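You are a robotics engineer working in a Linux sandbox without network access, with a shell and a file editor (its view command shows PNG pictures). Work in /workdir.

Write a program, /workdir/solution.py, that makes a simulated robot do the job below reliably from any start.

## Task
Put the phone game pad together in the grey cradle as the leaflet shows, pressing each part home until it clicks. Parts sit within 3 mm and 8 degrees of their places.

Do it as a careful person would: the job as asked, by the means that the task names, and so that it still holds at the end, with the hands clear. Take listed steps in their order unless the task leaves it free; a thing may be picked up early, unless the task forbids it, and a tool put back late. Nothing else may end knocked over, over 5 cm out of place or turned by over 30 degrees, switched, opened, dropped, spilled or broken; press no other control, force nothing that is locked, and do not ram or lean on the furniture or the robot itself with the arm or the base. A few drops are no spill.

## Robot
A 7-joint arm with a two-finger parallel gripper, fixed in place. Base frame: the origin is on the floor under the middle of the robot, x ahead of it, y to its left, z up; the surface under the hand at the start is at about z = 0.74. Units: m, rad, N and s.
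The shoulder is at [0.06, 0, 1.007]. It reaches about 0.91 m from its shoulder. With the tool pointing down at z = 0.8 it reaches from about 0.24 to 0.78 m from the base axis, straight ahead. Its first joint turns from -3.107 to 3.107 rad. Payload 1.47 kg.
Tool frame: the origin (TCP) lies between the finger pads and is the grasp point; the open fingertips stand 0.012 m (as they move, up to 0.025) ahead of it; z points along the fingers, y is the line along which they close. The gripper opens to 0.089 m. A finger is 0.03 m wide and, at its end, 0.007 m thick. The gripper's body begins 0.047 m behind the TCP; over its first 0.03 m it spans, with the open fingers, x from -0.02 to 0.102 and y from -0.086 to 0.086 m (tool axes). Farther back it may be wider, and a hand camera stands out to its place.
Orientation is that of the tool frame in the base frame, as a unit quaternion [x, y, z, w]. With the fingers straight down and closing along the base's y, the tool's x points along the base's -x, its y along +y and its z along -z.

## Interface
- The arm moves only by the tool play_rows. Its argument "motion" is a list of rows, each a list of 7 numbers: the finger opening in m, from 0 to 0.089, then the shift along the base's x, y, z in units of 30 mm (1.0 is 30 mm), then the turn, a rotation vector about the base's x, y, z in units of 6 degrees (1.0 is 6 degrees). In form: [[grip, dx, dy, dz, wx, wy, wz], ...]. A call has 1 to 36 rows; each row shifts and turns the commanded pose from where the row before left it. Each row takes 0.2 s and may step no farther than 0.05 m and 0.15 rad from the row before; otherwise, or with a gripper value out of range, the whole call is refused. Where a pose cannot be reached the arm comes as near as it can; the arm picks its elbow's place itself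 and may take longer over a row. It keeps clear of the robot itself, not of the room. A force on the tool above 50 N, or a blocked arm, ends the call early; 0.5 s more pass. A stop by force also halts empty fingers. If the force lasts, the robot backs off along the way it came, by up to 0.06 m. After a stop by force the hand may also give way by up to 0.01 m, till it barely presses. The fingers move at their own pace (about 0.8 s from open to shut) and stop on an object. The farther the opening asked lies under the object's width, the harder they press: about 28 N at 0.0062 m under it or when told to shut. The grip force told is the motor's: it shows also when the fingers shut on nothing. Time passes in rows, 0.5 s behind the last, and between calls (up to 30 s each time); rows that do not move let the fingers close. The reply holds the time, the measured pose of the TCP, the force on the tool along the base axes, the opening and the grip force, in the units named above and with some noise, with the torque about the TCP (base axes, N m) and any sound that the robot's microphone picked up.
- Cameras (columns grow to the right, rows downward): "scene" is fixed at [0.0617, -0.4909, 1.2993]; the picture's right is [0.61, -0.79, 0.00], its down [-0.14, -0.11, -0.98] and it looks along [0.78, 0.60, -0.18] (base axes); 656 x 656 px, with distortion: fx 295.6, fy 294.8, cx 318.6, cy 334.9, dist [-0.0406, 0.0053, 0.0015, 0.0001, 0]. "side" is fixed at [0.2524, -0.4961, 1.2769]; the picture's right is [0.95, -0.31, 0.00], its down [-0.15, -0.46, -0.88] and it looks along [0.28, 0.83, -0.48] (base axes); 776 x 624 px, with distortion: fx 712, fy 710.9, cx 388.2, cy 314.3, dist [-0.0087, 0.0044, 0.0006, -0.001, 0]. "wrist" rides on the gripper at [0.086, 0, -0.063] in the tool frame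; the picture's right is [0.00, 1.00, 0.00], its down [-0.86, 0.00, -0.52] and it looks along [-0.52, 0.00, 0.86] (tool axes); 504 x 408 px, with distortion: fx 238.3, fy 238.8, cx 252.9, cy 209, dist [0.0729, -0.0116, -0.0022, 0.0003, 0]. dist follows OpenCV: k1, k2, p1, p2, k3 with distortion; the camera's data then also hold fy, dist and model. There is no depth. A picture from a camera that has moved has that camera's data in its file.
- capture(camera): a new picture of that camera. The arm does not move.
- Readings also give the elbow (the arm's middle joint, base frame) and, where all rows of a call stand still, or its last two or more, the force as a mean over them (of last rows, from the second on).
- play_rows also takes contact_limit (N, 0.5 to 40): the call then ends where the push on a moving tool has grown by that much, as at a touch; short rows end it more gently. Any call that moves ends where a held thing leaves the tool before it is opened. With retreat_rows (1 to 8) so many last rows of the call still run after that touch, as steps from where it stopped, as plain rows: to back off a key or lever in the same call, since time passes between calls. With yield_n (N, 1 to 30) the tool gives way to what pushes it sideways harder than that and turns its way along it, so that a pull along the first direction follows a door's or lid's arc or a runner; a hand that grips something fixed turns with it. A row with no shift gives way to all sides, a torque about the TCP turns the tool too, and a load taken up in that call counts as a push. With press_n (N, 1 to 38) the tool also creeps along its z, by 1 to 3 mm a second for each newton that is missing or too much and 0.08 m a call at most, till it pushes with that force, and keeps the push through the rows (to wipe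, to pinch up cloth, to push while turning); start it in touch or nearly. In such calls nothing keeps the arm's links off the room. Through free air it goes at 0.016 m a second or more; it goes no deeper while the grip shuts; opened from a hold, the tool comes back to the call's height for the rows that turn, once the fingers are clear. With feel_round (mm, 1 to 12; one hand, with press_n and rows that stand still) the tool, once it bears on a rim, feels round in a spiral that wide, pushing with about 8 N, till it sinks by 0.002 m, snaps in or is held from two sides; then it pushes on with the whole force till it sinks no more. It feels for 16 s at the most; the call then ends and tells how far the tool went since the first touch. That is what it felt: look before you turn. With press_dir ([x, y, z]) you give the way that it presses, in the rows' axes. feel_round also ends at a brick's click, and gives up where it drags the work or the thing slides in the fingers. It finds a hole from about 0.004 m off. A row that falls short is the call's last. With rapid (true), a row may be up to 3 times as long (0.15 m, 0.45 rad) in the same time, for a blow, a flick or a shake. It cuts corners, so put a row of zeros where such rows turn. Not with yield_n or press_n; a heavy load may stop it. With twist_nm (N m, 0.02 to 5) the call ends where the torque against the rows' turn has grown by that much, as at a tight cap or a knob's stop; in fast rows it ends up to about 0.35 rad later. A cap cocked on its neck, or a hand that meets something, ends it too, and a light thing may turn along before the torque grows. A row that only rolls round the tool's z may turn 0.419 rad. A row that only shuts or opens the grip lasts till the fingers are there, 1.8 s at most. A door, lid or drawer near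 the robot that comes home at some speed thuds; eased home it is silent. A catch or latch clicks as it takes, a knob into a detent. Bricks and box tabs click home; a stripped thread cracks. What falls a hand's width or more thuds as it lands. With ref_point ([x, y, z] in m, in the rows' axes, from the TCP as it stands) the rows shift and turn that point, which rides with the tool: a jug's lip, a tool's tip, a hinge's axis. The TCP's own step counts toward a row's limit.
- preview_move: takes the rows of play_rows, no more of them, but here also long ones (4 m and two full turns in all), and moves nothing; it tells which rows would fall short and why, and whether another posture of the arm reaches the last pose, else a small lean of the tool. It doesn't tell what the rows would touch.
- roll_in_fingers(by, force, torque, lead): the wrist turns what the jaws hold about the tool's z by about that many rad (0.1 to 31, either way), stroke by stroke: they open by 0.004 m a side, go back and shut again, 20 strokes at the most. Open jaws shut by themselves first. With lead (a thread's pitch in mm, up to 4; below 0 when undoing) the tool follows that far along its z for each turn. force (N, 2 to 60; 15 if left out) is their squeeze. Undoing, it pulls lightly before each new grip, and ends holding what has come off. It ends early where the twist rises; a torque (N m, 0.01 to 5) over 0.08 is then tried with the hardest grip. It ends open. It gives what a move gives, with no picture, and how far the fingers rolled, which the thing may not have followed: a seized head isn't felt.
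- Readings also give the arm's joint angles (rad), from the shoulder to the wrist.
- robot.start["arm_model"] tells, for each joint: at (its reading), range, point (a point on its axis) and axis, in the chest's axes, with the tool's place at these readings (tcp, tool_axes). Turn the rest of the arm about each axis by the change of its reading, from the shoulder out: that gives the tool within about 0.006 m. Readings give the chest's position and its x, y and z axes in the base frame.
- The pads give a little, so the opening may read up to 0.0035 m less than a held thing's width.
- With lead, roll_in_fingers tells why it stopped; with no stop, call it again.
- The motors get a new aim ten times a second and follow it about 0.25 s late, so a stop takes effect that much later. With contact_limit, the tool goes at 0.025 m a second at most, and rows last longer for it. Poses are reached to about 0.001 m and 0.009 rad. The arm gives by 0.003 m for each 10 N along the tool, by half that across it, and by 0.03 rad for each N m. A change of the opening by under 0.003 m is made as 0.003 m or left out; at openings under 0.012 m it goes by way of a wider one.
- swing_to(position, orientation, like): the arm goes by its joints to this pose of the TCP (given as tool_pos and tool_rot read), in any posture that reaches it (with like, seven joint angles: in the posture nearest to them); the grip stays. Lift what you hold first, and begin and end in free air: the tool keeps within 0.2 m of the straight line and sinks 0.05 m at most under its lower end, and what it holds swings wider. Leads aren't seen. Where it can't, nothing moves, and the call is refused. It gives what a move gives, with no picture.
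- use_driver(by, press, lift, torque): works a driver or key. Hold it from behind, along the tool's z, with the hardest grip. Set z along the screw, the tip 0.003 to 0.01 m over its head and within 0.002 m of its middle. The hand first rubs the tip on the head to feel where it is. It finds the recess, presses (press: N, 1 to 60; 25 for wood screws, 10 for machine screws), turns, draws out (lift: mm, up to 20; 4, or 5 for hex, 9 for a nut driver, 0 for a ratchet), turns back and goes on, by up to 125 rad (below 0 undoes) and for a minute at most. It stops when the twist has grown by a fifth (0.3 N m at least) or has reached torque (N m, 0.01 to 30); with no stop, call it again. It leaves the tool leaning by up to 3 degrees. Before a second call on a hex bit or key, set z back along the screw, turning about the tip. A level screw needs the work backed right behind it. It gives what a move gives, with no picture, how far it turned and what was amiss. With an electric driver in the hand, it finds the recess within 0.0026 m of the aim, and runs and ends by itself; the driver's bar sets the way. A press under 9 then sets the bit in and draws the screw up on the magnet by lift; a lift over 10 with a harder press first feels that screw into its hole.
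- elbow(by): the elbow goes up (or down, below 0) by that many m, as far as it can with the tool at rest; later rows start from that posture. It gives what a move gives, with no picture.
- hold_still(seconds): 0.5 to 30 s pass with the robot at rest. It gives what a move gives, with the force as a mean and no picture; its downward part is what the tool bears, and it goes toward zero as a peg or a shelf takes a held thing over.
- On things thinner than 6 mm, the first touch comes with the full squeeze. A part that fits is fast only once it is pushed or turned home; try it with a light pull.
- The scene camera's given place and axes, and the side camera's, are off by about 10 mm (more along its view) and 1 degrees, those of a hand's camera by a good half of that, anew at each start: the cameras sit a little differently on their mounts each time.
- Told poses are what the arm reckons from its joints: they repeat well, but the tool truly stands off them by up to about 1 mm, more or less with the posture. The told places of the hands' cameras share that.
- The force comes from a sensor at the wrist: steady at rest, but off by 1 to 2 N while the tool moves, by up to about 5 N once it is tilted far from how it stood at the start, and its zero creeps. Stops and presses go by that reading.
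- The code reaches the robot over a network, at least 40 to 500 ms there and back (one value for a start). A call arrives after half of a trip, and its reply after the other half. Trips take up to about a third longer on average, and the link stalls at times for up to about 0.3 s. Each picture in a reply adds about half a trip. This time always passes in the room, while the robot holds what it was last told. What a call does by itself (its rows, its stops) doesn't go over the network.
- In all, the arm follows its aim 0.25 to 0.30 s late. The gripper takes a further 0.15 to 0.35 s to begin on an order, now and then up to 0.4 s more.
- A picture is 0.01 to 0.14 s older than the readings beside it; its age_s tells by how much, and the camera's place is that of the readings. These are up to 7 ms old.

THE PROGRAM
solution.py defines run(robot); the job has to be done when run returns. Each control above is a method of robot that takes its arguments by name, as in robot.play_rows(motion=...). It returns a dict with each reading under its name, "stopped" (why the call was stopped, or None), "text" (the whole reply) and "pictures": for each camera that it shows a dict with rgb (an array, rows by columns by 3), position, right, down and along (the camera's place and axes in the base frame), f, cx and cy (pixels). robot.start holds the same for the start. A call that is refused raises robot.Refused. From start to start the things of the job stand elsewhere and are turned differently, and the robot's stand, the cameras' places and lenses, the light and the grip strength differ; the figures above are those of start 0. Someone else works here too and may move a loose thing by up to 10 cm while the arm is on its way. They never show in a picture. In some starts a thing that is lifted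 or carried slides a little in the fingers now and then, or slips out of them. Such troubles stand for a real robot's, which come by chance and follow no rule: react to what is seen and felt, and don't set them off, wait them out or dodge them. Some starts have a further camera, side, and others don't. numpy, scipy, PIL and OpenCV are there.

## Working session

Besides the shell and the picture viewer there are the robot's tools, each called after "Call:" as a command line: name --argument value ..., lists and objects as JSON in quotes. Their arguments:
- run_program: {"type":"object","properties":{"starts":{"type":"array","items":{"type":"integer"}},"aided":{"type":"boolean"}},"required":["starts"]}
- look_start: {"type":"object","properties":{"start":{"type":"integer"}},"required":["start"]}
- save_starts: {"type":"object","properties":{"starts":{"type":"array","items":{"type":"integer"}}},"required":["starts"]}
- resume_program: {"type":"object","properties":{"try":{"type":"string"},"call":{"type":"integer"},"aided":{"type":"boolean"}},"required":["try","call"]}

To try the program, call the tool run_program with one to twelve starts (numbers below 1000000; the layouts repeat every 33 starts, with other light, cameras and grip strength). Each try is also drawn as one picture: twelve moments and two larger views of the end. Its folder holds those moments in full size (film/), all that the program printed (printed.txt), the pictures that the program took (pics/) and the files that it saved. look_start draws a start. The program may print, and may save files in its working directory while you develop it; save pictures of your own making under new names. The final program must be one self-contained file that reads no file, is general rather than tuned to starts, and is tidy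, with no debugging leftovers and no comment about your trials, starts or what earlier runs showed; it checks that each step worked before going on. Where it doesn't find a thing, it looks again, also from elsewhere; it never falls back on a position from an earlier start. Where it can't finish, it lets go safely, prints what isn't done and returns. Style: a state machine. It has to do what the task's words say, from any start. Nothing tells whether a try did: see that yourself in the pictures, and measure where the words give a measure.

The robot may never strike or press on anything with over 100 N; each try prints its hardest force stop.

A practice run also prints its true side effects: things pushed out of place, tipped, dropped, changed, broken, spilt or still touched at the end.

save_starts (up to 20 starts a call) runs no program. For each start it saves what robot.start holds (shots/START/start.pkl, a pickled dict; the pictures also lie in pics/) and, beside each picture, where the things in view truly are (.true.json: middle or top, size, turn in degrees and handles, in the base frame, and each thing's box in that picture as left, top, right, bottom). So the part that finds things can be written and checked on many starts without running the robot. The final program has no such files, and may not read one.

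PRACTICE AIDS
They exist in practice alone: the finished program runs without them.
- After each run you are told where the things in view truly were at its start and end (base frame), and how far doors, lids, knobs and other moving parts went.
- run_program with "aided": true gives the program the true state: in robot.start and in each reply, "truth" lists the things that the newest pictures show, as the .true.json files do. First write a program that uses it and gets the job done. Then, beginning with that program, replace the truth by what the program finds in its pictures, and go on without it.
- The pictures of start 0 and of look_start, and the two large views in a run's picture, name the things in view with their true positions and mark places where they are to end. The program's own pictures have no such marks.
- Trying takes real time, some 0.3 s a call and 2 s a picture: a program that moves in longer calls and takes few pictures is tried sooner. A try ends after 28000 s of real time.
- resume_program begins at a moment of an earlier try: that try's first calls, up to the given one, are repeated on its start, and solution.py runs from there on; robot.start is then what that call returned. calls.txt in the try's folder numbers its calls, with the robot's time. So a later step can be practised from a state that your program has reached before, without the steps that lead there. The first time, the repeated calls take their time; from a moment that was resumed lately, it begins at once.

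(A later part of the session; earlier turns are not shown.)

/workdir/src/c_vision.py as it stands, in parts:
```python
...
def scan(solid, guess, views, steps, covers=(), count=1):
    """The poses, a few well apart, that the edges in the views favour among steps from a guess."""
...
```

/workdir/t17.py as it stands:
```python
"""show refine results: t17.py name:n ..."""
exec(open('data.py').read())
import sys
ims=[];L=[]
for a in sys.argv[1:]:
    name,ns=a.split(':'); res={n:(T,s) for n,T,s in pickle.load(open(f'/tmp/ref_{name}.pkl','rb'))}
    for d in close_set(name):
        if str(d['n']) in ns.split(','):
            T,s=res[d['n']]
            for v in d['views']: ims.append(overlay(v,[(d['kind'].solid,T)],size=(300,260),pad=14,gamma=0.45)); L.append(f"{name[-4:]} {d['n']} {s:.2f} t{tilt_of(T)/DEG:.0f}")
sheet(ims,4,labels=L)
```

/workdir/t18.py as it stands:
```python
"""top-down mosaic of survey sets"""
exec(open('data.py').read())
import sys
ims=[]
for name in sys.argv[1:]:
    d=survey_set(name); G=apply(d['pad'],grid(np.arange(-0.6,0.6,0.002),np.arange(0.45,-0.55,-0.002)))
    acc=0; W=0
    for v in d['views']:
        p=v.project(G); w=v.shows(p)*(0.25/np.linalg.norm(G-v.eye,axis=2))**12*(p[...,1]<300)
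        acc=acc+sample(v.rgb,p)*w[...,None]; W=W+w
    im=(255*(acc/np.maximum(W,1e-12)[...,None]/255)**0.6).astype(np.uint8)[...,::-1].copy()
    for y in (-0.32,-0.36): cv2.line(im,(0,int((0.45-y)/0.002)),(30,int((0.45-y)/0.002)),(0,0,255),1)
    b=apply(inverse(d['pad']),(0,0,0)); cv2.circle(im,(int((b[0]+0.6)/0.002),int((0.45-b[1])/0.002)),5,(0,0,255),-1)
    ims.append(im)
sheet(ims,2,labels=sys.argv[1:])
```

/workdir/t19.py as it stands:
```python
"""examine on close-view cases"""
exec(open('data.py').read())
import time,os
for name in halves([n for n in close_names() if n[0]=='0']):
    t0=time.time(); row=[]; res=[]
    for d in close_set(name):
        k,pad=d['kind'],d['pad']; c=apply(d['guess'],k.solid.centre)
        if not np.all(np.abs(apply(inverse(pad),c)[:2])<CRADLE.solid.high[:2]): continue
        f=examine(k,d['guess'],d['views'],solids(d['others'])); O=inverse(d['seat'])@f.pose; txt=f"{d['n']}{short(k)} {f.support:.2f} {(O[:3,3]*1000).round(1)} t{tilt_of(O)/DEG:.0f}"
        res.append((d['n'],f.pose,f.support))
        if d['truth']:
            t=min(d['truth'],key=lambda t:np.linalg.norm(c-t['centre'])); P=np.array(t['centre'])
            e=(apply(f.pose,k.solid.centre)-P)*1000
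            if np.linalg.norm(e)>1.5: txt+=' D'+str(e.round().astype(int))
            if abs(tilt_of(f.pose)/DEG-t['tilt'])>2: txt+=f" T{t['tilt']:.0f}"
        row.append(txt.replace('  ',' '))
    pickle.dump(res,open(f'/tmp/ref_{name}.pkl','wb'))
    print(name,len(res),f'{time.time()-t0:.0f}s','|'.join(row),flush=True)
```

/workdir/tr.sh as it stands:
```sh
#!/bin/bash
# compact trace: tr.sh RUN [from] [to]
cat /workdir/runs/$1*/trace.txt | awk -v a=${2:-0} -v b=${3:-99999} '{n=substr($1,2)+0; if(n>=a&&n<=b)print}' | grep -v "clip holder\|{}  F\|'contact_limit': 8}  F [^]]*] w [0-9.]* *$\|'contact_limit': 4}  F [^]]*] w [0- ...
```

Call:
run_program --starts '[66,68,70,71,72,73,74,75,87,67,82,97]' --aided true

```text
start 66: the program did not end by itself; ended at 121 s after 62 calls; force stops 0; side effects: none; picture: runs/020_start66/film.png
truly, at the start (base frame, m): pad shell middle [0.678, 0.286, 0.754], turned 87.0 degrees; pouch cell middle [0.59, 0.052, 0.756], turned -86.0 degrees; rumble motor middle [0.425, 0.212, 0.745], turned -9.0 degrees; rumble motor middle [0.426, 0.04, 0.745], turned -25.0 degrees; pad circuit board middle [0.711, 0.525, 0.754], turned -88.0 degrees; stick module middle [0.452, 0.361, 0.748], turned 13.0 degrees; stick module middle [0.349, 0.145, 0.748], turned -126.0 degrees; pad cover middle [0.694, 0.048, 0.753], turned -113.0 degrees; steering key middle [0.447, 0.599, 0.746], turned 159.0 degrees; red button middle [0.473, -0.02, 0.745], turned 127.0 degrees; orange button middle [0.561, 0.689, 0.746], turned 7.0 degrees; teal button middle [0.611, 0.402, 0.746], turned 5.0 degrees; purple button middle [0.408, 0.587, 0.746], turned 55.0 degrees; white button middle [0.39, 0.259, 0.746], turned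 -93.0 degrees; thumb cap middle [0.613, 0.642, 0.749], turned 27.0 degrees; thumb cap middle [0.405, 0.484, 0.749], turned 47.0 degrees
truly, at the end (base frame, m): pad shell middle [0.678, 0.286, 0.754], turned 87.0 degrees; pouch cell middle [0.59, 0.052, 0.756], turned -86.0 degrees; rumble motor middle [0.425, 0.212, 0.745], turned -9.0 degrees; rumble motor middle [0.426, 0.04, 0.745], turned -25.0 degrees; pad circuit board middle [0.711, 0.525, 0.754], turned -88.0 degrees; stick module middle [0.452, 0.361, 0.748], turned 13.0 degrees; stick module middle [0.349, 0.145, 0.748], turned -126.0 degrees; pad cover middle [0.694, 0.048, 0.753], turned -113.0 degrees; steering key middle [0.447, 0.599, 0.746], turned 159.0 degrees; red button middle [0.473, -0.02, 0.745], turned 127.0 degrees; orange button middle [0.561, 0.689, 0.746], turned 7.0 degrees; teal button middle [0.611, 0.402, 0.746], turned 5.0 degrees; purple button middle [0.408, 0.587, 0.746], turned 55.0 degrees; white button middle [0.39, 0.259, 0.746], turned -93.0 degrees; thumb cap middle [0.613, 0.642, 0.749], turned 27.0 degrees; thumb cap middle [0.405, 0.484, 0.749], turned 47.0 degrees

start 68: the program ran to its end; ended at 335 s after 119 calls; force stops 0; side effects: none; picture: runs/020_start68/film.png
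truly, at the start (base frame, m): pad shell middle [0.712, 0.123, 0.754], turned -93.0 degrees; pouch cell middle [0.59, -0.148, 0.756], turned -86.0 degrees; rumble motor middle [0.418, -0.15, 0.745], turned 34.0 degrees; rumble motor middle [0.406, 0.165, 0.745], turned 48.0 degrees; pad circuit board middle [0.714, 0.298, 0.754], turned -88.0 degrees; stick module middle [0.485, 0.039, 0.748], turned 67.0 degrees; stick module middle [0.63, 0.069, 0.748], turned -135.0 degrees; pad cover middle [0.731, -0.125, 0.753], turned 89.0 degrees; steering key middle [0.593, 0.312, 0.75], turned -61.0 degrees; red button middle [0.487, 0.208, 0.744], turned -134.0 degrees; orange button middle [0.526, 0.4, 0.75], turned -115.0 degrees; teal button middle [0.565, 0.474, 0.746], turned -7.0 degrees; purple button middle [0.46, 0.126, 0.746], turned 38.0 degrees; white button middle [0.466, 0.195, 0.746], turned -69.0 degrees; thumb cap middle [0.418, 0.26, 0.749], turned -162.0 degrees; thumb cap middle [0.409, 0.448, 0.749], turned -92.0 degrees
truly, at the end (base frame, m): pad shell middle [0.55, 0.12, 0.762], turned -90.0 degrees; pouch cell middle [0.59, -0.148, 0.756], turned -86.0 degrees; rumble motor middle [0.418, -0.15, 0.745], turned 34.0 degrees; rumble motor middle [0.406, 0.165, 0.745], turned 48.0 degrees; pad circuit board middle [0.714, 0.298, 0.754], turned -88.0 degrees; stick module middle [0.485, 0.039, 0.748], turned 67.0 degrees; stick module middle [0.63, 0.069, 0.748], turned -135.0 degrees; pad cover middle [0.731, -0.125, 0.753], turned 89.0 degrees; steering key middle [0.593, 0.312, 0.75], turned -61.0 degrees; red button middle [0.487, 0.208, 0.744], turned -134.0 degrees; orange button middle [0.526, 0.4, 0.75], turned -115.0 degrees; teal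 button middle [0.565, 0.474, 0.746], turned -7.0 degrees; purple button middle [0.46, 0.126, 0.746], turned 38.0 degrees; white button middle [0.466, 0.195, 0.746], turned -69.0 degrees; thumb cap middle [0.418, 0.26, 0.749], turned -162.0 degrees; thumb cap middle [0.409, 0.448, 0.749], turned -92.0 degrees
seat (shell): it did not go in
seat (shell): it did not go in
seat (shell): it did not go in
seat (shell): it did not go in
seat (shell): it did not go in
Not done: shell, motor, motor, cell, board, stick module, stick module, cover, red button, steering key, orange button, teal button, white button, purple button, thumb cap, thumb cap, phone clip
calls 119 t 335 cpu 113

start 70: the program ran to its end; ended at 1878 s after 635 calls; force stops 0; side effects: none; picture: runs/020_start70/film.png
truly, at the start (base frame, m): pad shell middle [0.714, 0.239, 0.754], turned 79.0 degrees; pouch cell middle [0.621, -0.026, 0.756], turned -89.0 degrees; rumble motor middle [0.455, 0.255, 0.745], turned -20.0 degrees; rumble motor middle [0.468, -0.06, 0.745], turned 169.0 degrees; pad circuit board middle [0.741, 0.441, 0.754], turned -84.0 degrees; stick module middle [0.502, 0.243, 0.748], turned -3.0 degrees; stick module middle [0.605, 0.082, 0.752], turned 66.0 degrees; pad cover middle [0.75, -0.05, 0.753], turned 81.0 degrees; steering key middle [0.491, 0.328, 0.746], turned -109.0 degrees; red button middle [0.542, 0.25, 0.745], turned 31.0 degrees; orange button middle [0.397, 0.474, 0.746], turned -48.0 degrees; teal button middle [0.538, 0.293, 0.746], turned -26.0 degrees; white button middle [0.505, 0.163, 0.746], turned 94.0 degrees; thumb cap middle [0.651, 0.598, 0.749], turned 142.0 degrees; thumb cap middle [0.391, 0.382, 0.749], turned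 -114.0 degrees; phone clip middle [0.496, 0.066, 0.751], turned 34.0 degrees
truly, at the end (base frame, m): pad shell middle [0.6, 0.22, 0.762], turned -90.0 degrees; pouch cell middle [0.6, 0.22, 0.758], turned -90.0 degrees; rumble motor middle [0.599, 0.273, 0.76], turned -90.0 degrees; rumble motor middle [0.6, 0.167, 0.76], turned -90.0 degrees; pad circuit board middle [0.6, 0.22, 0.769], turned -91.0 degrees; stick module middle [0.591, 0.241, 0.777], turned 89.0 degrees; stick module middle [0.524, 0.205, 0.747], turned -175.0 degrees; pad cover middle [0.6, 0.22, 0.773], turned -90.0 degrees; steering key middle [0.602, 0.274, 0.784], turned 0.0 degrees; red button middle [0.605, 0.222, 0.783], turned 114.0 degrees; orange button middle [0.613, 0.174, 0.783], turned -29.0 degrees; teal button middle [0.613, 0.154, 0.783], turned 64.0 degrees; purple button middle [0.591, 0.158, 0.783], turned -4.0 degrees; white button middle [0.591, 0.178, 0.783], turned 153.0 degrees; thumb cap middle [0.591, 0.241, 0.789], turned 68.0 degrees; thumb cap middle [0.592, 0.2, 0.782], turned -57.0 degrees
locate (motor): it is not where it was expected
seat (cover): it did not go in
seat (cover): it did not go in
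seat (cover): it did not go in
seat (cover): it did not go in
locate (red button): it is not where it was expected
seat (thumb cap): it did not go in
seat (thumb cap): it did not go in
seat (thumb cap): it did not go in
seat (thumb cap): it did not go in
seat (thumb cap): it did not go in
Not done: thumb cap, phone clip
calls 635 t 1878 cpu 330

start 71: the program ran to its end; ended at 1046 s after 328 calls; force stops 0; side effects: none; picture: runs/020_start71/film.png
truly, at the start (base frame, m): pad shell middle [0.703, 0.072, 0.754], turned -90.0 degrees; pouch cell middle [0.59, -0.248, 0.756], turned -86.0 degrees; rumble motor middle [0.586, -0.339, 0.745], turned 42.0 degrees; rumble motor middle [0.396, -0.291, 0.745], turned -47.0 degrees; pad circuit board middle [0.697, 0.247, 0.754], turned -85.0 degrees; stick module middle [0.36, -0.016, 0.748], turned 0.0 degrees; stick module middle [0.564, 0.141, 0.751], turned 147.0 degrees; pad cover middle [0.709, -0.115, 0.753], turned -86.0 degrees; steering key middle [0.456, 0.137, 0.746], turned 38.0 degrees; red button middle [0.468, 0.014, 0.745], turned 122.0 degrees; orange button middle [0.388, 0.058, 0.746], turned 97.0 degrees; teal button middle [0.434, 0.078, 0.746], turned -90.0 degrees; purple button middle [0.473, -0.026, 0.746], turned 32.0 degrees; white button middle [0.397, 0.301, 0.746], turned -38.0 degrees; thumb cap middle [0.616, 0.115, 0.749], turned 64.0 degrees; thumb cap middle [0.595, 0.389, 0.749], turned 150.0 degrees
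truly, at the end (base frame, m): pad shell middle [0.55, 0.028, 0.766], turned -90.0 degrees; pouch cell middle [0.55, 0.029, 0.762], turned -90.0 degrees; rumble motor middle [0.55, -0.024, 0.761], turned 90.0 degrees; rumble motor middle [0.55, 0.082, 0.767], turned -90.0 degrees; pad circuit board middle [0.55, 0.028, 0.773], turned -90.0 degrees; stick module middle [0.541, 0.007, 0.78], turned 0.0 degrees; stick module middle [0.541, 0.049, 0.782], turned 1.0 degrees; pad cover middle [0.547, 0.018, 0.78], turned -89.0 degrees; steering key middle [0.456, 0.137, 0.746], turned 38.0 degrees; red button middle [0.468, 0.014, 0.745], turned 122.0 degrees; orange button middle [0.388, 0.058, 0.746], turned 97.0 degrees; teal button middle [0.434, 0.078, 0.746], turned -90.0 degrees; purple button middle [0.473, -0.026, 0.746], turned 32.0 degrees; white button middle [0.397, 0.301, 0.746], turned -38.0 degrees; thumb cap middle [0.616, 0.115, 0.749], turned 64.0 degrees; thumb cap middle [0.595, 0.389, 0.749], turned 150.0 degrees
seat (cover): it did not go in
seat (cover): it did not go in
seat (cover): it did not go in
seat (cover): it did not go in
seat (cover): it did not go in
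Not done: cover, red button, steering key, orange button, teal button, white button, purple button, thumb cap, thumb cap, phone clip
calls 328 t 1046 cpu 202

start 72: the program ran to its end; ended at 1633 s after 537 calls; force stops 0; side effects: none; picture: runs/020_start72/film.png
truly, at the start (base frame, m): pad shell middle [0.743, 0.268, 0.754], turned 58.0 degrees; pouch cell middle [0.64, 0.002, 0.756], turned -86.0 degrees; rumble motor middle [0.487, 0.062, 0.745], turned 153.0 degrees; rumble motor middle [0.399, -0.045, 0.745], turned 174.0 degrees; pad circuit board middle [0.758, 0.43, 0.754], turned -87.0 degrees; stick module middle [0.466, 0.381, 0.748], turned 28.0 degrees; stick module middle [0.555, -0.098, 0.748], turned -38.0 degrees; pad cover middle [0.758, -0.004, 0.753], turned -89.0 degrees; steering key middle [0.57, 0.661, 0.746], turned -31.0 degrees; red button middle [0.55, 0.074, 0.749], turned -15.0 degrees; orange button middle [0.396, 0.574, 0.746], turned -131.0 degrees; teal button middle [0.507, 0.21, 0.746], turned -127.0 degrees; purple button middle [0.541, 0.225, 0.746], turned -145.0 degrees; white button middle [0.442, 0.437, 0.746], turned 68.0 degrees; thumb cap middle [0.409, 0.476, 0.749], turned -3.0 degrees; thumb cap middle [0.524, 0.175, 0.749], turned -119.0 degrees
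truly, at the end (base frame, m): pad shell middle [0.6, 0.27, 0.762], turned -90.0 degrees; pouch cell middle [0.6, 0.27, 0.758], turned -90.0 degrees; rumble motor middle [0.6, 0.217, 0.76], turned -90.0 degrees; rumble motor middle [0.6, 0.323, 0.76], turned 90.0 degrees; pad circuit board middle [0.6, 0.27, 0.769], turned -91.0 degrees; stick module middle [0.59, 0.249, 0.777], turned 90.0 degrees; stick module middle [0.591, 0.291, 0.777], turned -91.0 degrees; pad cover middle [0.6, 0.27, 0.773], turned -90.0 degrees; steering key middle [0.602, 0.324, 0.784], turned 0.0 degrees; red button middle [0.607, 0.27, 0.783], turned 57.0 degrees; orange button middle [0.614, 0.224, 0.783], turned -72.0 degrees; teal button middle [0.614, 0.204, 0.783], turned -82.0 degrees; purple button middle [0.541, 0.225, 0.746], turned -145.0 degrees; white button middle [0.592, 0.228, 0.783], turned 173.0 degrees; thumb cap middle [0.409, 0.476, 0.749], turned -3.0 degrees; thumb cap middle [0.524, 0.175, 0.749], turned -119.0 degrees
locate (motor): it is not where it was expected
locate (purple button): it is not where it was expected
locate (purple button): it is not where it was expected
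locate (purple button): it is not where it was expected
locate (purple button): it is not where it was expected
locate (purple button): it is not where it was expected
Not done: purple button, thumb cap, thumb cap, phone clip
calls 537 t 1633 cpu 354

start 73: the program ran to its end; ended at 1820 s after 658 calls; force stops 0; side effects: none; picture: runs/020_start73/film.png
truly, at the start (base frame, m): pad shell middle [0.751, 0.142, 0.754], turned -91.0 degrees; pouch cell middle [0.64, -0.098, 0.756], turned -86.0 degrees; rumble motor middle [0.419, -0.081, 0.745], turned 66.0 degrees; rumble motor middle [0.682, -0.041, 0.747], turned -5.0 degrees; pad circuit board middle [0.749, 0.317, 0.754], turned -86.0 degrees; stick module middle [0.436, 0.123, 0.748], turned 48.0 degrees; stick module middle [0.511, 0.074, 0.748], turned 71.0 degrees; pad cover middle [0.753, -0.046, 0.753], turned -87.0 degrees; steering key middle [0.47, 0.474, 0.746], turned -132.0 degrees; red button middle [0.41, -0.169, 0.745], turned -145.0 degrees; orange button middle [0.43, 0.347, 0.746], turned -10.0 degrees; teal button middle [0.503, 0.139, 0.746], turned -59.0 degrees; purple button middle [0.5, 0.217, 0.746], turned -63.0 degrees; white button middle [0.639, 0.424, 0.75], turned -164.0 degrees; thumb cap middle [0.5, 0.553, 0.749], turned -160.0 degrees; thumb cap middle [0.619, 0.278, 0.749], turned 108.0 degrees
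truly, at the end (base frame, m): pad shell middle [0.6, 0.17, 0.762], turned -90.0 degrees; pouch cell middle [0.6, 0.17, 0.758], turned 90.0 degrees; rumble motor middle [0.6, 0.223, 0.76], turned 91.0 degrees; rumble motor middle [0.6, 0.117, 0.76], turned -90.0 degrees; pad circuit board middle [0.6, 0.17, 0.769], turned -91.0 degrees; stick module middle [0.591, 0.191, 0.777], turned -91.0 degrees; stick module middle [0.59, 0.149, 0.777], turned 180.0 degrees; pad cover middle [0.6, 0.17, 0.773], turned -90.0 degrees; steering key middle [0.601, 0.224, 0.784], turned -180.0 degrees; red button middle [0.607, 0.17, 0.783], turned 6.0 degrees; orange button middle [0.614, 0.124, 0.783], turned -145.0 degrees; teal button middle [0.614, 0.104, 0.783], turned 32.0 degrees; purple button middle [0.592, 0.108, 0.783], turned -18.0 degrees; white button middle [0.592, 0.128, 0.783], turned -104.0 degrees; thumb cap middle [0.591, 0.191, 0.788], turned 110.0 degrees; thumb cap middle [0.619, 0.278, 0.749], turned 108.0 degrees
pick (motor): it has moved
locate (motor): it is not where it was expected
locate (thumb cap): it is not where it was expected
locate (thumb cap): it is not where it was expected
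locate (thumb cap): it is not where it was expected
locate (thumb cap): it is not where it was expected
locate (thumb cap): it is not where it was expected
Not done: thumb cap, phone clip
calls 658 t 1820 cpu 504

start 74: the program did not end by itself; ended at 120 s after 55 calls; force stops 0; side effects: none; picture: runs/020_start74/film.png
truly, at the start (base frame, m): pad shell middle [0.387, 0.29, 0.75], turned -61.0 degrees; pouch cell middle [0.59, 0.002, 0.756], turned -86.0 degrees; rumble motor middle [0.599, 0.392, 0.747], turned 1.0 degrees; rumble motor middle [0.368, 0.167, 0.745], turned -67.0 degrees; pad circuit board middle [0.693, 0.472, 0.754], turned -86.0 degrees; stick module middle [0.486, 0.217, 0.748], turned -163.0 degrees; stick module middle [0.453, 0.117, 0.748], turned -169.0 degrees; pad cover middle [0.717, -0.002, 0.753], turned 103.0 degrees; steering key middle [0.55, 0.59, 0.748], turned -175.0 degrees; red button middle [0.418, 0.18, 0.745], turned 10.0 degrees; orange button middle [0.473, 0.294, 0.746], turned 61.0 degrees; teal button middle [0.317, 0.441, 0.746], turned 49.0 degrees; purple button middle [0.615, 0.311, 0.746], turned 74.0 degrees; white button middle [0.331, 0.576, 0.746], turned 122.0 degrees; thumb cap middle [0.38, 0.449, 0.749], turned -65.0 degrees; thumb cap middle [0.56, 0.45, 0.753], turned 39.0 degrees
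truly, at the end (base frame, m): pad shell middle [0.387, 0.29, 0.75], turned -61.0 degrees; pouch cell middle [0.59, 0.002, 0.756], turned -86.0 degrees; rumble motor middle [0.599, 0.392, 0.747], turned 1.0 degrees; rumble motor middle [0.368, 0.167, 0.745], turned -67.0 degrees; pad circuit board middle [0.693, 0.472, 0.754], turned -86.0 degrees; stick module middle [0.486, 0.217, 0.748], turned -163.0 degrees; stick module middle [0.453, 0.117, 0.748], turned -169.0 degrees; pad cover middle [0.717, -0.002, 0.753], turned 103.0 degrees; steering key middle [0.55, 0.59, 0.748], turned -175.0 degrees; red button middle [0.418, 0.18, 0.745], turned 10.0 degrees; orange button middle [0.473, 0.294, 0.746], turned 61.0 degrees; teal button middle [0.317, 0.441, 0.746], turned 49.0 degrees; purple button middle [0.615, 0.311, 0.746], turned 74.0 degrees; white button middle [0.331, 0.576, 0.746], turned 122.0 degrees; thumb cap middle [0.38, 0.449, 0.749], turned -65.0 degrees; thumb cap middle [0.56, 0.45, 0.753], turned 39.0 degrees

start 75: the program ran to its end; ended at 1470 s after 458 calls; force stops 0; side effects: none; picture: runs/020_start75/film.png
truly, at the start (base frame, m): pad shell middle [0.7, 0.33, 0.754], turned -92.0 degrees; pouch cell middle [0.59, 0.052, 0.756], turned -86.0 degrees; rumble motor middle [0.451, 0.373, 0.745], turned 111.0 degrees; rumble motor middle [0.459, 0.095, 0.745], turned 46.0 degrees; pad circuit board middle [0.7, 0.505, 0.754], turned -87.0 degrees; stick module middle [0.616, 0.252, 0.748], turned 100.0 degrees; stick module middle [0.557, 0.163, 0.752], turned -137.0 degrees; pad cover middle [0.67, 0.08, 0.752], turned -86.0 degrees; steering key middle [0.612, 0.397, 0.746], turned 159.0 degrees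; red button middle [0.496, -0.018, 0.745], turned -58.0 degrees; orange button middle [0.343, 0.461, 0.746], turned 29.0 degrees; teal button middle [0.405, 0.379, 0.746], turned -101.0 degrees; purple button middle [0.583, 0.561, 0.75], turned -111.0 degrees; white button middle [0.482, 0.606, 0.745], turned 86.0 degrees; thumb cap middle [0.55, 0.694, 0.749], turned -104.0 degrees; thumb cap middle [0.499, 0.501, 0.753], turned 10.0 degrees
truly, at the end (base frame, m): pad shell middle [0.55, 0.32, 0.762], turned -90.0 degrees; pouch cell middle [0.55, 0.32, 0.758], turned -90.0 degrees; rumble motor middle [0.55, 0.373, 0.76], turned -90.0 degrees; rumble motor middle [0.55, 0.267, 0.76], turned 90.0 degrees; pad circuit board middle [0.55, 0.32, 0.769], turned -91.0 degrees; stick module middle [0.541, 0.341, 0.777], turned -2.0 degrees; stick module middle [0.54, 0.299, 0.777], turned 178.0 degrees; pad cover middle [0.55, 0.32, 0.773], turned -90.0 degrees; steering key middle [0.552, 0.374, 0.784], turned -91.0 degrees; red button middle [0.557, 0.32, 0.783], turned -59.0 degrees; orange button middle [0.564, 0.274, 0.783], turned -31.0 degrees; teal button middle [0.564, 0.254, 0.783], turned -145.0 degrees; purple button middle [0.583, 0.561, 0.75], turned -111.0 degrees; white button middle [0.482, 0.606, 0.745], turned 86.0 degrees; thumb cap middle [0.55, 0.694, 0.749], turned -104.0 degrees; thumb cap middle [0.499, 0.501, 0.753], turned 10.0 degrees
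pick (board): the arm fell short
pick (white button): the fingers met something
pick (white button): the fingers met something
pick (white button): the fingers met something
pick (white button): the fingers met something
pick (white button): the fingers met something
Not done: white button, purple button, thumb cap, thumb cap, phone clip
calls 458 t 1470 cpu 359

start 87: the program ran to its end; ended at 891 s after 217 calls; force stops 0; side effects: none; picture: runs/020_start87/film.png
truly, at the start (base frame, m): pad shell middle [0.515, -0.208, 0.75], turned 17.0 degrees; pouch cell middle [0.489, -0.486, 0.756], turned -131.0 degrees; rumble motor middle [0.317, -0.398, 0.745], turned -98.0 degrees; rumble motor middle [0.401, -0.527, 0.745], turned 21.0 degrees; pad circuit board middle [0.887, -0.244, 0.754], turned -132.0 degrees; stick module middle [0.552, -0.387, 0.752], turned -64.0 degrees; stick module middle [0.721, -0.28, 0.748], turned -60.0 degrees; pad cover middle [0.741, -0.4, 0.753], turned -159.0 degrees; steering key middle [0.703, -0.038, 0.746], turned -37.0 degrees; red button middle [0.354, -0.501, 0.745], turned -154.0 degrees; orange button middle [0.781, -0.14, 0.75], turned 138.0 degrees; teal button middle [0.756, -0.161, 0.75], turned -160.0 degrees; purple button middle [0.9, -0.064, 0.745], turned -47.0 degrees; white button middle [0.656, -0.361, 0.746], turned 126.0 degrees; thumb cap middle [0.603, -0.138, 0.749], turned -89.0 degrees; thumb cap middle [0.62, 0.068, 0.749], turned 16.0 degrees
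truly, at the end (base frame, m): pad shell middle [0.65, -0.268, 0.762], turned -135.0 degrees; pouch cell middle [0.65, -0.268, 0.758], turned -135.0 degrees; rumble motor middle [0.613, -0.306, 0.76], turned 45.0 degrees; rumble motor middle [0.688, -0.231, 0.76], turned -135.0 degrees; pad circuit board middle [0.89, -0.23, 0.754], turned -105.0 degrees; stick module middle [0.552, -0.387, 0.752], turned -64.0 degrees; stick module middle [0.721, -0.28, 0.748], turned -60.0 degrees; pad cover middle [0.741, -0.4, 0.753], turned -159.0 degrees; steering key middle [0.703, -0.038, 0.746], turned -37.0 degrees; red button middle [0.354, -0.501, 0.745], turned -154.0 degrees; orange button middle [0.781, -0.14, 0.75], turned 138.0 degrees; teal button middle [0.756, -0.161, 0.75], turned -160.0 degrees; purple button middle [0.9, -0.064, 0.745], turned -47.0 degrees; white button middle [0.656, -0.361, 0.746], turned 126.0 degrees; thumb cap middle [0.603, -0.138, 0.749], turned -89.0 degrees; thumb cap middle [0.62, 0.068, 0.749], turned 16.0 degrees
pick (board): the fingers did not close on it
locate (board): there is no way to take it
locate (board): there is no way to take it
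locate (board): there is no way to take it
locate (board): there is no way to take it
Not done: board, stick module, stick module, cover, red button, steering key, orange button, teal button, white button, purple button, thumb cap, thumb cap, phone clip
calls 217 t 891 cpu 218

start 67: the program ran to its end; ended at 1784 s after 561 calls; force stops 0; side effects: none; picture: runs/020_start67/film.png
truly, at the start (base frame, m): pad shell middle [0.222, -0.655, 0.754], turned 18.0 degrees; pouch cell middle [0.002, -0.54, 0.756], turned -176.0 degrees; rumble motor middle [-0.065, -0.336, 0.745], turned 18.0 degrees; rumble motor middle [0.259, -0.561, 0.745], turned 6.0 degrees; pad circuit board middle [0.455, -0.65, 0.754], turned -177.0 degrees; stick module middle [0.186, -0.561, 0.748], turned -94.0 degrees; stick module middle [0.4, -0.487, 0.751], turned 28.0 degrees; pad cover middle [0.001, -0.642, 0.753], turned -10.0 degrees; steering key middle [0.423, -0.339, 0.746], turned 52.0 degrees; red button middle [0.232, -0.375, 0.745], turned 121.0 degrees; orange button middle [0.485, -0.36, 0.746], turned -122.0 degrees; teal button middle [0.342, -0.571, 0.746], turned 29.0 degrees; purple button middle [0.351, -0.431, 0.746], turned -74.0 degrees; white button middle [0.181, -0.434, 0.746], turned -174.0 degrees; thumb cap middle [0.411, -0.398, 0.749], turned -10.0 degrees; thumb cap middle [0.316, -0.377, 0.749], turned -95.0 degrees
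truly, at the end (base frame, m): pad shell middle [0.27, -0.5, 0.762], turned 180.0 degrees; pouch cell middle [0.27, -0.5, 0.758], turned 180.0 degrees; rumble motor middle [0.217, -0.5, 0.76], turned 180.0 degrees; rumble motor middle [0.323, -0.5, 0.76], turned 180.0 degrees; pad circuit board middle [0.27, -0.5, 0.769], turned 179.0 degrees; stick module middle [0.291, -0.491, 0.778], turned -180.0 degrees; stick module middle [0.255, -0.442, 0.748], turned -84.0 degrees; pad cover middle [0.27, -0.5, 0.773], turned 179.0 degrees; steering key middle [0.324, -0.502, 0.784], turned -1.0 degrees; red button middle [0.27, -0.507, 0.783], turned 30.0 degrees; orange button middle [0.224, -0.514, 0.783], turned 42.0 degrees; teal button middle [0.204, -0.513, 0.783], turned 120.0 degrees; purple button middle [0.208, -0.491, 0.783], turned -75.0 degrees; white button middle [0.228, -0.492, 0.783], turned 6.0 degrees; thumb cap middle [0.291, -0.491, 0.79], turned 155.0 degrees; thumb cap middle [0.249, -0.491, 0.781], turned 175.0 degrees
seat (cover): it did not go in
seat (cover): it did not go in
seat (thumb cap): it did not go in
seat (thumb cap): it did not go in
seat (thumb cap): it did not go in
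seat (thumb cap): it did not go in
seat (thumb cap): it did not go in
Not done: thumb cap, phone clip
calls 561 t 1784 cpu 261

start 82: the program ran to its end; ended at 1567 s after 523 calls; force stops 0; side effects: none; picture: runs/020_start82/film.png
truly, at the start (base frame, m): pad shell middle [0.713, 0.034, 0.754], turned -93.0 degrees; pouch cell middle [0.526, -0.234, 0.756], turned -69.0 degrees; rumble motor middle [0.617, -0.005, 0.745], turned 5.0 degrees; rumble motor middle [0.328, -0.217, 0.745], turned 153.0 degrees; pad circuit board middle [0.715, 0.209, 0.754], turned -88.0 degrees; stick module middle [0.623, 0.105, 0.748], turned 61.0 degrees; stick module middle [0.398, -0.047, 0.748], turned 25.0 degrees; pad cover middle [0.71, -0.154, 0.753], turned -89.0 degrees; steering key middle [0.37, 0.185, 0.746], turned 70.0 degrees; red button middle [0.476, -0.365, 0.745], turned 41.0 degrees; orange button middle [0.541, 0.413, 0.746], turned 100.0 degrees; teal button middle [0.475, 0.153, 0.745], turned -94.0 degrees; purple button middle [0.456, -0.063, 0.746], turned 68.0 degrees; white button middle [0.51, 0.369, 0.746], turned -175.0 degrees; thumb cap middle [0.484, 0.036, 0.749], turned 81.0 degrees; thumb cap middle [0.437, 0.276, 0.749], turned 23.0 degrees
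truly, at the end (base frame, m): pad shell middle [0.55, 0.02, 0.762], turned -90.0 degrees; pouch cell middle [0.55, 0.02, 0.758], turned -90.0 degrees; rumble motor middle [0.55, 0.073, 0.76], turned -90.0 degrees; rumble motor middle [0.55, -0.033, 0.76], turned -90.0 degrees; pad circuit board middle [0.55, 0.02, 0.769], turned -90.0 degrees; stick module middle [0.541, 0.041, 0.777], turned -90.0 degrees; stick module middle [0.54, -0.001, 0.777], turned 90.0 degrees; pad cover middle [0.55, 0.02, 0.773], turned -90.0 degrees; steering key middle [0.552, 0.074, 0.784], turned 90.0 degrees; red button middle [0.557, 0.02, 0.783], turned -34.0 degrees; orange button middle [0.564, -0.026, 0.783], turned 55.0 degrees; teal button middle [0.564, -0.046, 0.783], turned 16.0 degrees; purple button middle [0.542, -0.042, 0.783], turned 143.0 degrees; white button middle [0.542, -0.022, 0.783], turned 20.0 degrees; thumb cap middle [0.54, -0.001, 0.788], turned 171.0 degrees; thumb cap middle [0.541, 0.041, 0.788], turned -126.0 degrees
The game pad is put together.
calls 523 t 1567 cpu 276

start 97: the program ran to its end; ended at 1937 s after 681 calls; force stops 0; side effects: none; picture: runs/020_start97/film.png
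truly, at the start (base frame, m): pad shell middle [0.711, 0.076, 0.754], turned -71.0 degrees; pouch cell middle [0.59, -0.148, 0.756], turned -86.0 degrees; rumble motor middle [0.463, 0.047, 0.745], turned 150.0 degrees; rumble motor middle [0.465, 0.273, 0.748], turned -173.0 degrees; pad circuit board middle [0.7, 0.305, 0.754], turned -87.0 degrees; stick module middle [0.362, -0.176, 0.748], turned 8.0 degrees; stick module middle [0.782, -0.123, 0.748], turned 21.0 degrees; pad cover middle [0.692, -0.096, 0.753], turned 88.0 degrees; steering key middle [0.511, 0.4, 0.75], turned -155.0 degrees; red button middle [0.335, 0.06, 0.745], turned 0.0 degrees; orange button middle [0.542, 0.23, 0.746], turned 85.0 degrees; teal button middle [0.411, 0.343, 0.745], turned 76.0 degrees; purple button middle [0.637, 0.463, 0.746], turned -152.0 degrees; white button middle [0.615, 0.527, 0.746], turned -45.0 degrees; thumb cap middle [0.366, 0.364, 0.749], turned -146.0 degrees; thumb cap middle [0.617, 0.067, 0.749], turned -86.0 degrees
truly, at the end (base frame, m): pad shell middle [0.55, 0.12, 0.762], turned -90.0 degrees; pouch cell middle [0.55, 0.12, 0.758], turned 90.0 degrees; rumble motor middle [0.55, 0.173, 0.76], turned 90.0 degrees; rumble motor middle [0.55, 0.067, 0.76], turned -90.0 degrees; pad circuit board middle [0.55, 0.12, 0.769], turned -90.0 degrees; stick module middle [0.477, 0.157, 0.75], turned 20.0 degrees; stick module middle [0.49, 0.104, 0.748], turned -82.0 degrees; pad cover middle [0.55, 0.12, 0.773], turned -90.0 degrees; steering key middle [0.552, 0.174, 0.784], turned -90.0 degrees; red button middle [0.557, 0.12, 0.783], turned 75.0 degrees; orange button middle [0.564, 0.074, 0.783], turned -105.0 degrees; teal button middle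 [0.564, 0.054, 0.783], turned 83.0 degrees; purple button middle [0.542, 0.058, 0.783], turned 73.0 degrees; white button middle [0.542, 0.078, 0.783], turned 165.0 degrees; thumb cap middle [0.54, 0.14, 0.781], turned 169.0 degrees; thumb cap middle [0.617, 0.067, 0.749], turned -86.0 degrees
seat (cover): it did not go in
seat (cover): it did not go in
seat (cover): it did not go in
inspect (cover): it does not lie in its seat
locate (white button): it is not where it was expected
locate (white button): it is not where it was expected
seat (thumb cap): it did not go in
seat (thumb cap): it did not go in
seat (thumb cap): it did not go in
seat (thumb cap): it did not go in
seat (thumb cap): it did not go in
Not done: thumb cap, thumb cap, phone clip
calls 681 t 1937 cpu 294
```

```bash
cd /workdir
for s in 66 74; do ls runs/020_start$s; tail -5 runs/020_start$s/printed.txt; tail -3 runs/020_start$s/calls.txt | cut -c1-300; done; free -g; W=900 ./tr.sh 020_start68 55 100
```

```text
calls.txt
film
film.png
pics
printed.txt
solution.py
60 118.1 s capture
61 121.0 s play_rows
62 121.1 s capture
calls.txt
film
film.png
pics
printed.txt
solution.py
53 117.1 s capture
54 120.0 s play_rows
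55 120.1 s capture
               total        used        free      shared  buff/cache   available
Mem:               3           0           2           0           0           3
Swap:              0           0           0
 | find shell 0.82 [-2.2 162.8 4. ] y176.6 t0.0 | find cover 0.69 [245.7 180.8 3.9] y179.9 t0.0 | find board 0.59 [-176.9 166. 12. ] y3.3 t0.0 | find cell 0.53 [270.3 38.9 11.9] y-176.7 t0.0 | find phone clip 0.7 [400.8 -39.2 14.3] y-103.4 t90.0 | find steering key 0.82 [-192. 44.3 4. ] y116.6 t0.0 | find stick module 0.62 [51.2 80.2 4. ] y136.6 t0.0 | find stick module 0.56 [80.8 -65.5 -0. ] y156.6 t0.0 | find thumb cap 0.59 [-328.5 -140.5 0.1] y96.6 t0.0 | find thumb cap 0.56 [-140. -131.8 0. ] y89.9 t0.0 | find motor 0.42 [-46. -144.3 0. ] y136.6 t0.0 | find motor 0.39 [269.9 -132.3 -0. ] y123.3 t0.0 | find red button 0.5 [-87.5 -63. 0. ] y76.6 t0.0 | find orange button 0.73 [-280.3 -24.2 4.1] y83.3 t0.0 | find teal button 0.45 [-353.2 15.2 0.1] y76.6 t0.0 | find white button 0.49 [-74.8 -84.3 4. ] y83.3 t0.0 | find purple button 0.54 [-6.7 -89.8 0. ] y96.6 t0.0
[55] LOCATE 0 shell | refine [-2.3 162. 4. ] y-3.0 t0.0 1.26 | fit shell [-0.04 -0.03 0. ] [0. 0. 0.] 0.38 | at [-2.3 162. 4. ] y-3.0 t0.0 plan home w58/66 l0>0 [-0.5 0. 2.4] cpu17
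[63] PICK 0 shell | fit shell [0.73 0.03 -0. ] [0. 0. 0.1] 0.38
[72] CARRY 0 shell | fit shell [-0.08 -0.39 0. ] [0. 0. 0.] 0.17 | fit cradle [0.2 -0.31 0. ] [0. 0. 0.1] 0.73
[74] SEAT 0 shell | c2 [0.2 -0.2 10.5] F [1.1 -0.4 -0. ] LIM  | p5 [0.6 -0.5 7.2] F [1.6 2. -1.3] | p10feel2.5} [1.8 -0.3 4.4] F [-1.4 1.1 5.4] | p1 [1.7 -0.2 4.5] F [-1.5 1.5 1.9] | !! Setback('it did not go in')
[80] RECOVER 0 shell
[80] CARRY 0 shell | fit shell [-0.38 -0.3 0. ] [-0. -0. -0.5] 0.2 | fit cradle [0.28 -0.19 -0. ] [-0. -0. -0.] 0.73
[83] SEAT 0 shell | c2 [0.4 0.2 10.6] F [1.1 -0.5 -0.5] LIM  | p5 [0.4 -0.3 5.3] F [1.3 -1.5 1.8] | p10feel2.5} [0.7 -0.5 4.1] F [1. 0.2 0.4] stopped in row 5: it sank and bears again, or is held from two sides;  | p1 [0.6 -0.5 4.1] F [0.7 -0.1 0.3] | !! Setback('it did not go in')
[89] RECOVER 0 shell
[89] CARRY 0 shell | fit shell [0.29 -0.25 -0. ] [0. 0. 0.2] 0.17 | fit cradle [0.13 0.07 0. ] [0. 0. 0.] 0.75
[92] SEAT 0 shell | c2 [-0.1 0.6 11.5] F [0.5 -0.4 -0.3] LIM  | p5 [-0.3 0. 10.3] F [1.4 -3. 3.9] | p10feel2.5} [1.2 -0.8 4.5] F [0.6 -0.3 0.6] stopped in row 5: it sank and bears again, or is held from two sides;  | p1 [1. -0.5 4.4] F [0.8 -0.7 1.9] | !! Setback('it did not go in')
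[98] RECOVER 0 shell
[98] CARRY 0 shell
```

```bash
cd /workdir && W=800 ./tr.sh 020_start70 215 330 | grep -v "^\[[0-9]*\] \(ADVANCE\|RECOVER\)"
```

```text
[216] CARRY 4 board | fit board [-0.51 0.37 -0. ] [0. -0. -1.3] 0.92 | fit cradle [1.44 0.79 0. ] [0. -0. -0.3] 0.69 | fit shell [-0.23 -0.36 0. ] [-0. 0. 0.1] 0.41
[220] SEAT 4 board | c2 [-0.5 -0. 3.8] F [-0.1 -0.8 0.2] LIM  | p5 [-0.8 -0.2 3.7] F [-1. 0.1 3. ] | p1 [-0.3 -0.3 3.7] F [-0. 0. 0.5] 
[226] INSPECT 4 board | examine [0.2 0.2 28.5] y-1.5 t0.1 0.82
[232] PRESS 4 board | c2 [-0.1 0.1 27.6] F [-0.4 -0.3 1. ] LIM  | p4} [-0.3 -0.1 27.4] F [0.5 -0.3 3.8] | p10 [-0.5 0.3 27.1] F [0.5 -0.8 8.7] | p16 [-0.5 0.6 26.6] F [0.6 -0.3 14.7] | p24 [-0.2 0.5 25.7] F [1.3 -2.8 23.5] snap | p1 [1.2 -3.7 26.4] F [-0. -0.4 2.4] 
[240] LOCATE 5 stick module | refine [-24. -97.5 -0. ] y86.2 t0.0 1.47 | fit stick module [-0.02 0.02 -0. ] [-0. 0. 0.] 0.89 | at [-24. -97.5 0. ] y86.3 t0.0 plan home w15/23 l0>-0 [0. -0. 4.4] cpu8
[244] PICK 5 stick module | fit stick module [0.88 0.04 0. ] [-0. 0. 0.5] 0.9
[251] CARRY 5 stick module | fit stick module [-0.04 0.19 -0. ] [-0. 0. 0.3] 0.76 | fit cradle [0.28 0.37 -0. ] [0. -0. -0.1] 0.82 | fit board [0.46 -0.27 0. ] [0. -0. -0.5] 0.87
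[254] SEAT 5 stick module | c2 [-0.3 -0.1 2.2] F [0.1 -0.2 1. ] LIM  | p5 [-0.8 0.8 2. ] F [-0.5 -0.4 4.4] | p10 [-0.9 0.9 1.9] F [0.5 -0.9 8.2] | p16 [-0.9 0.7 1.8] F [1.2 -3.4 16.4] | p24 [-0.6 0.6 -0.6] F [1. -0.5 20.5] snap | p1 [-0.1 -0.3 -0.3] F [-0.4 2.3 1.8] 
[263] LOCATE 6 stick module | refine [138.8 4.3 3.7] y66.4 t0.0 1.42 | fit stick module [-0.07 0.09 -0. ] [0. -0. -0.4] 0.9 | at [138.8 4.3 4. ] y66.0 t0.0 plan home w15/23 l0>-0 [0. 0. 4.4] cpu8
[268] PICK 6 stick module | fit stick module [-0.34 -0.45 0. ] [0. -0. -0.] 0.87
[275] CARRY 6 stick module | fit stick module [0.26 0.18 0. ] [-0. 0. 0.1] 0.77 | fit cradle [0.18 0.31 -0. ] [0. -0. -0.1] 0.92 | fit board [0.5 -0.31 0. ] [0. -0. -0.4] 0.7
[278] SEAT 6 stick module | c2 [-0.2 -0. 2.1] F [0.2 -0.2 1.1] LIM  | p5 [-0.9 0.6 1.7] F [0.2 -0.2 4.7] | p10 [-0.9 0.5 1.6] F [0.7 -2.4 10.6] | p16 [-0.9 0.3 1.4] F [0.5 -0.6 13.8] | p24 [-0.2 -0.2 -0.9] F [0.4 -1.5 21. ] snap | p1 [0.2 -0.7 -0.8] F [0.4 -0.4 3.2] 
[287] LOCATE 7 cover | refine [271.3 148.4 4.2] y171.2 t2.7 1.51 | fit cover [0.08 0.14 0. ] [-0. 0. 0.] 0.81 | at [271.4 148.5 3.8] y171.2 t2.7 plan home w58/66 l0>-3 [-0.6 -0. 8.6] cpu13
[291] PICK 7 cover | fit cover [0.54 -0.2 0. ] [0. -0. -0.1] 0.7
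[300] CARRY 7 cover | fit cover [0.13 0.15 -0. ] [-0. 0. 0.5] 0.38 | fit cradle [0.54 0.53 -0. ] [0. -0. -0.] 0.54 | fit shell [0.39 -0.18 0. ] [0. -0. -0.] 0.01
[307] SEAT 7 cover | c2 [-0.2 -0.5 21.1] F [-1. -2.2 2.1] LIM  | p5 [-0.2 -1.4 21. ] F [-0.3 -1.9 3.5] | p10feel2.5} [0.1 -9.2 8. ] F [-0.1 -0.9 1.4] stopped in row 5: it sank and bears again, or is held from two sides; pop | p1 [-0.3 -9.4 8.1] F [0.1 -1.6 0.5] snap | !! Setback('it did not go in')
[313] CARRY 7 cover | fit cover [0.29 -0.11 0. ] [-0. 0. 0.3] 0.39 | fit cradle [0.18 0.59 -0. ] [0. -0. -0.1] 0.53 | fit shell [0.86 0.08 0. ] [-0. 0. 0.] 0.03
[315] SEAT 7 cover | c2 [-0.3 0.2 8.3] F [-0.2 -0.1 0.9] LIM  | p5 [-0.4 0.7 8. ] F [-0.3 -0.6 3.3] | p10feel2.5} [2.6 2. 6.7] F [-1.8 0.6 7.9] | p10 [2.9 2.1 6.6] F [-0.9 -0.7 9.8] | p16 [2.9 2.3 6.4] F [0.7 -2.6 15.6] | p24 [2.7 2.5 6.3] F [0.3 -1.3 22.7] | p1 [4.2 -2. 7.2] F [-0.4 0. 1. ] | !! Setback('it did not go in')
[324] CARRY 7 cover | fit cover [0.6 0.14 0. ] [-0. 0. 0.4] 0.31 | fit cradle [0.49 0.47 -0. ] [-0. 0. 0.] 0.52 | fit shell [-0.01 -0.18 0. ] [0. -0. -0.] 0.01
[326] SEAT 7 cover | c2 [-0.1 0.4 7.4] F [-0.1 -0.4 0.4] LIM  | p5 [-0.3 0.9 7.1] F [-0. -0.3 4.3] | p10feel2.5} [3.2 1.7 6.5] F [2. -0.8 8.5] 
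```

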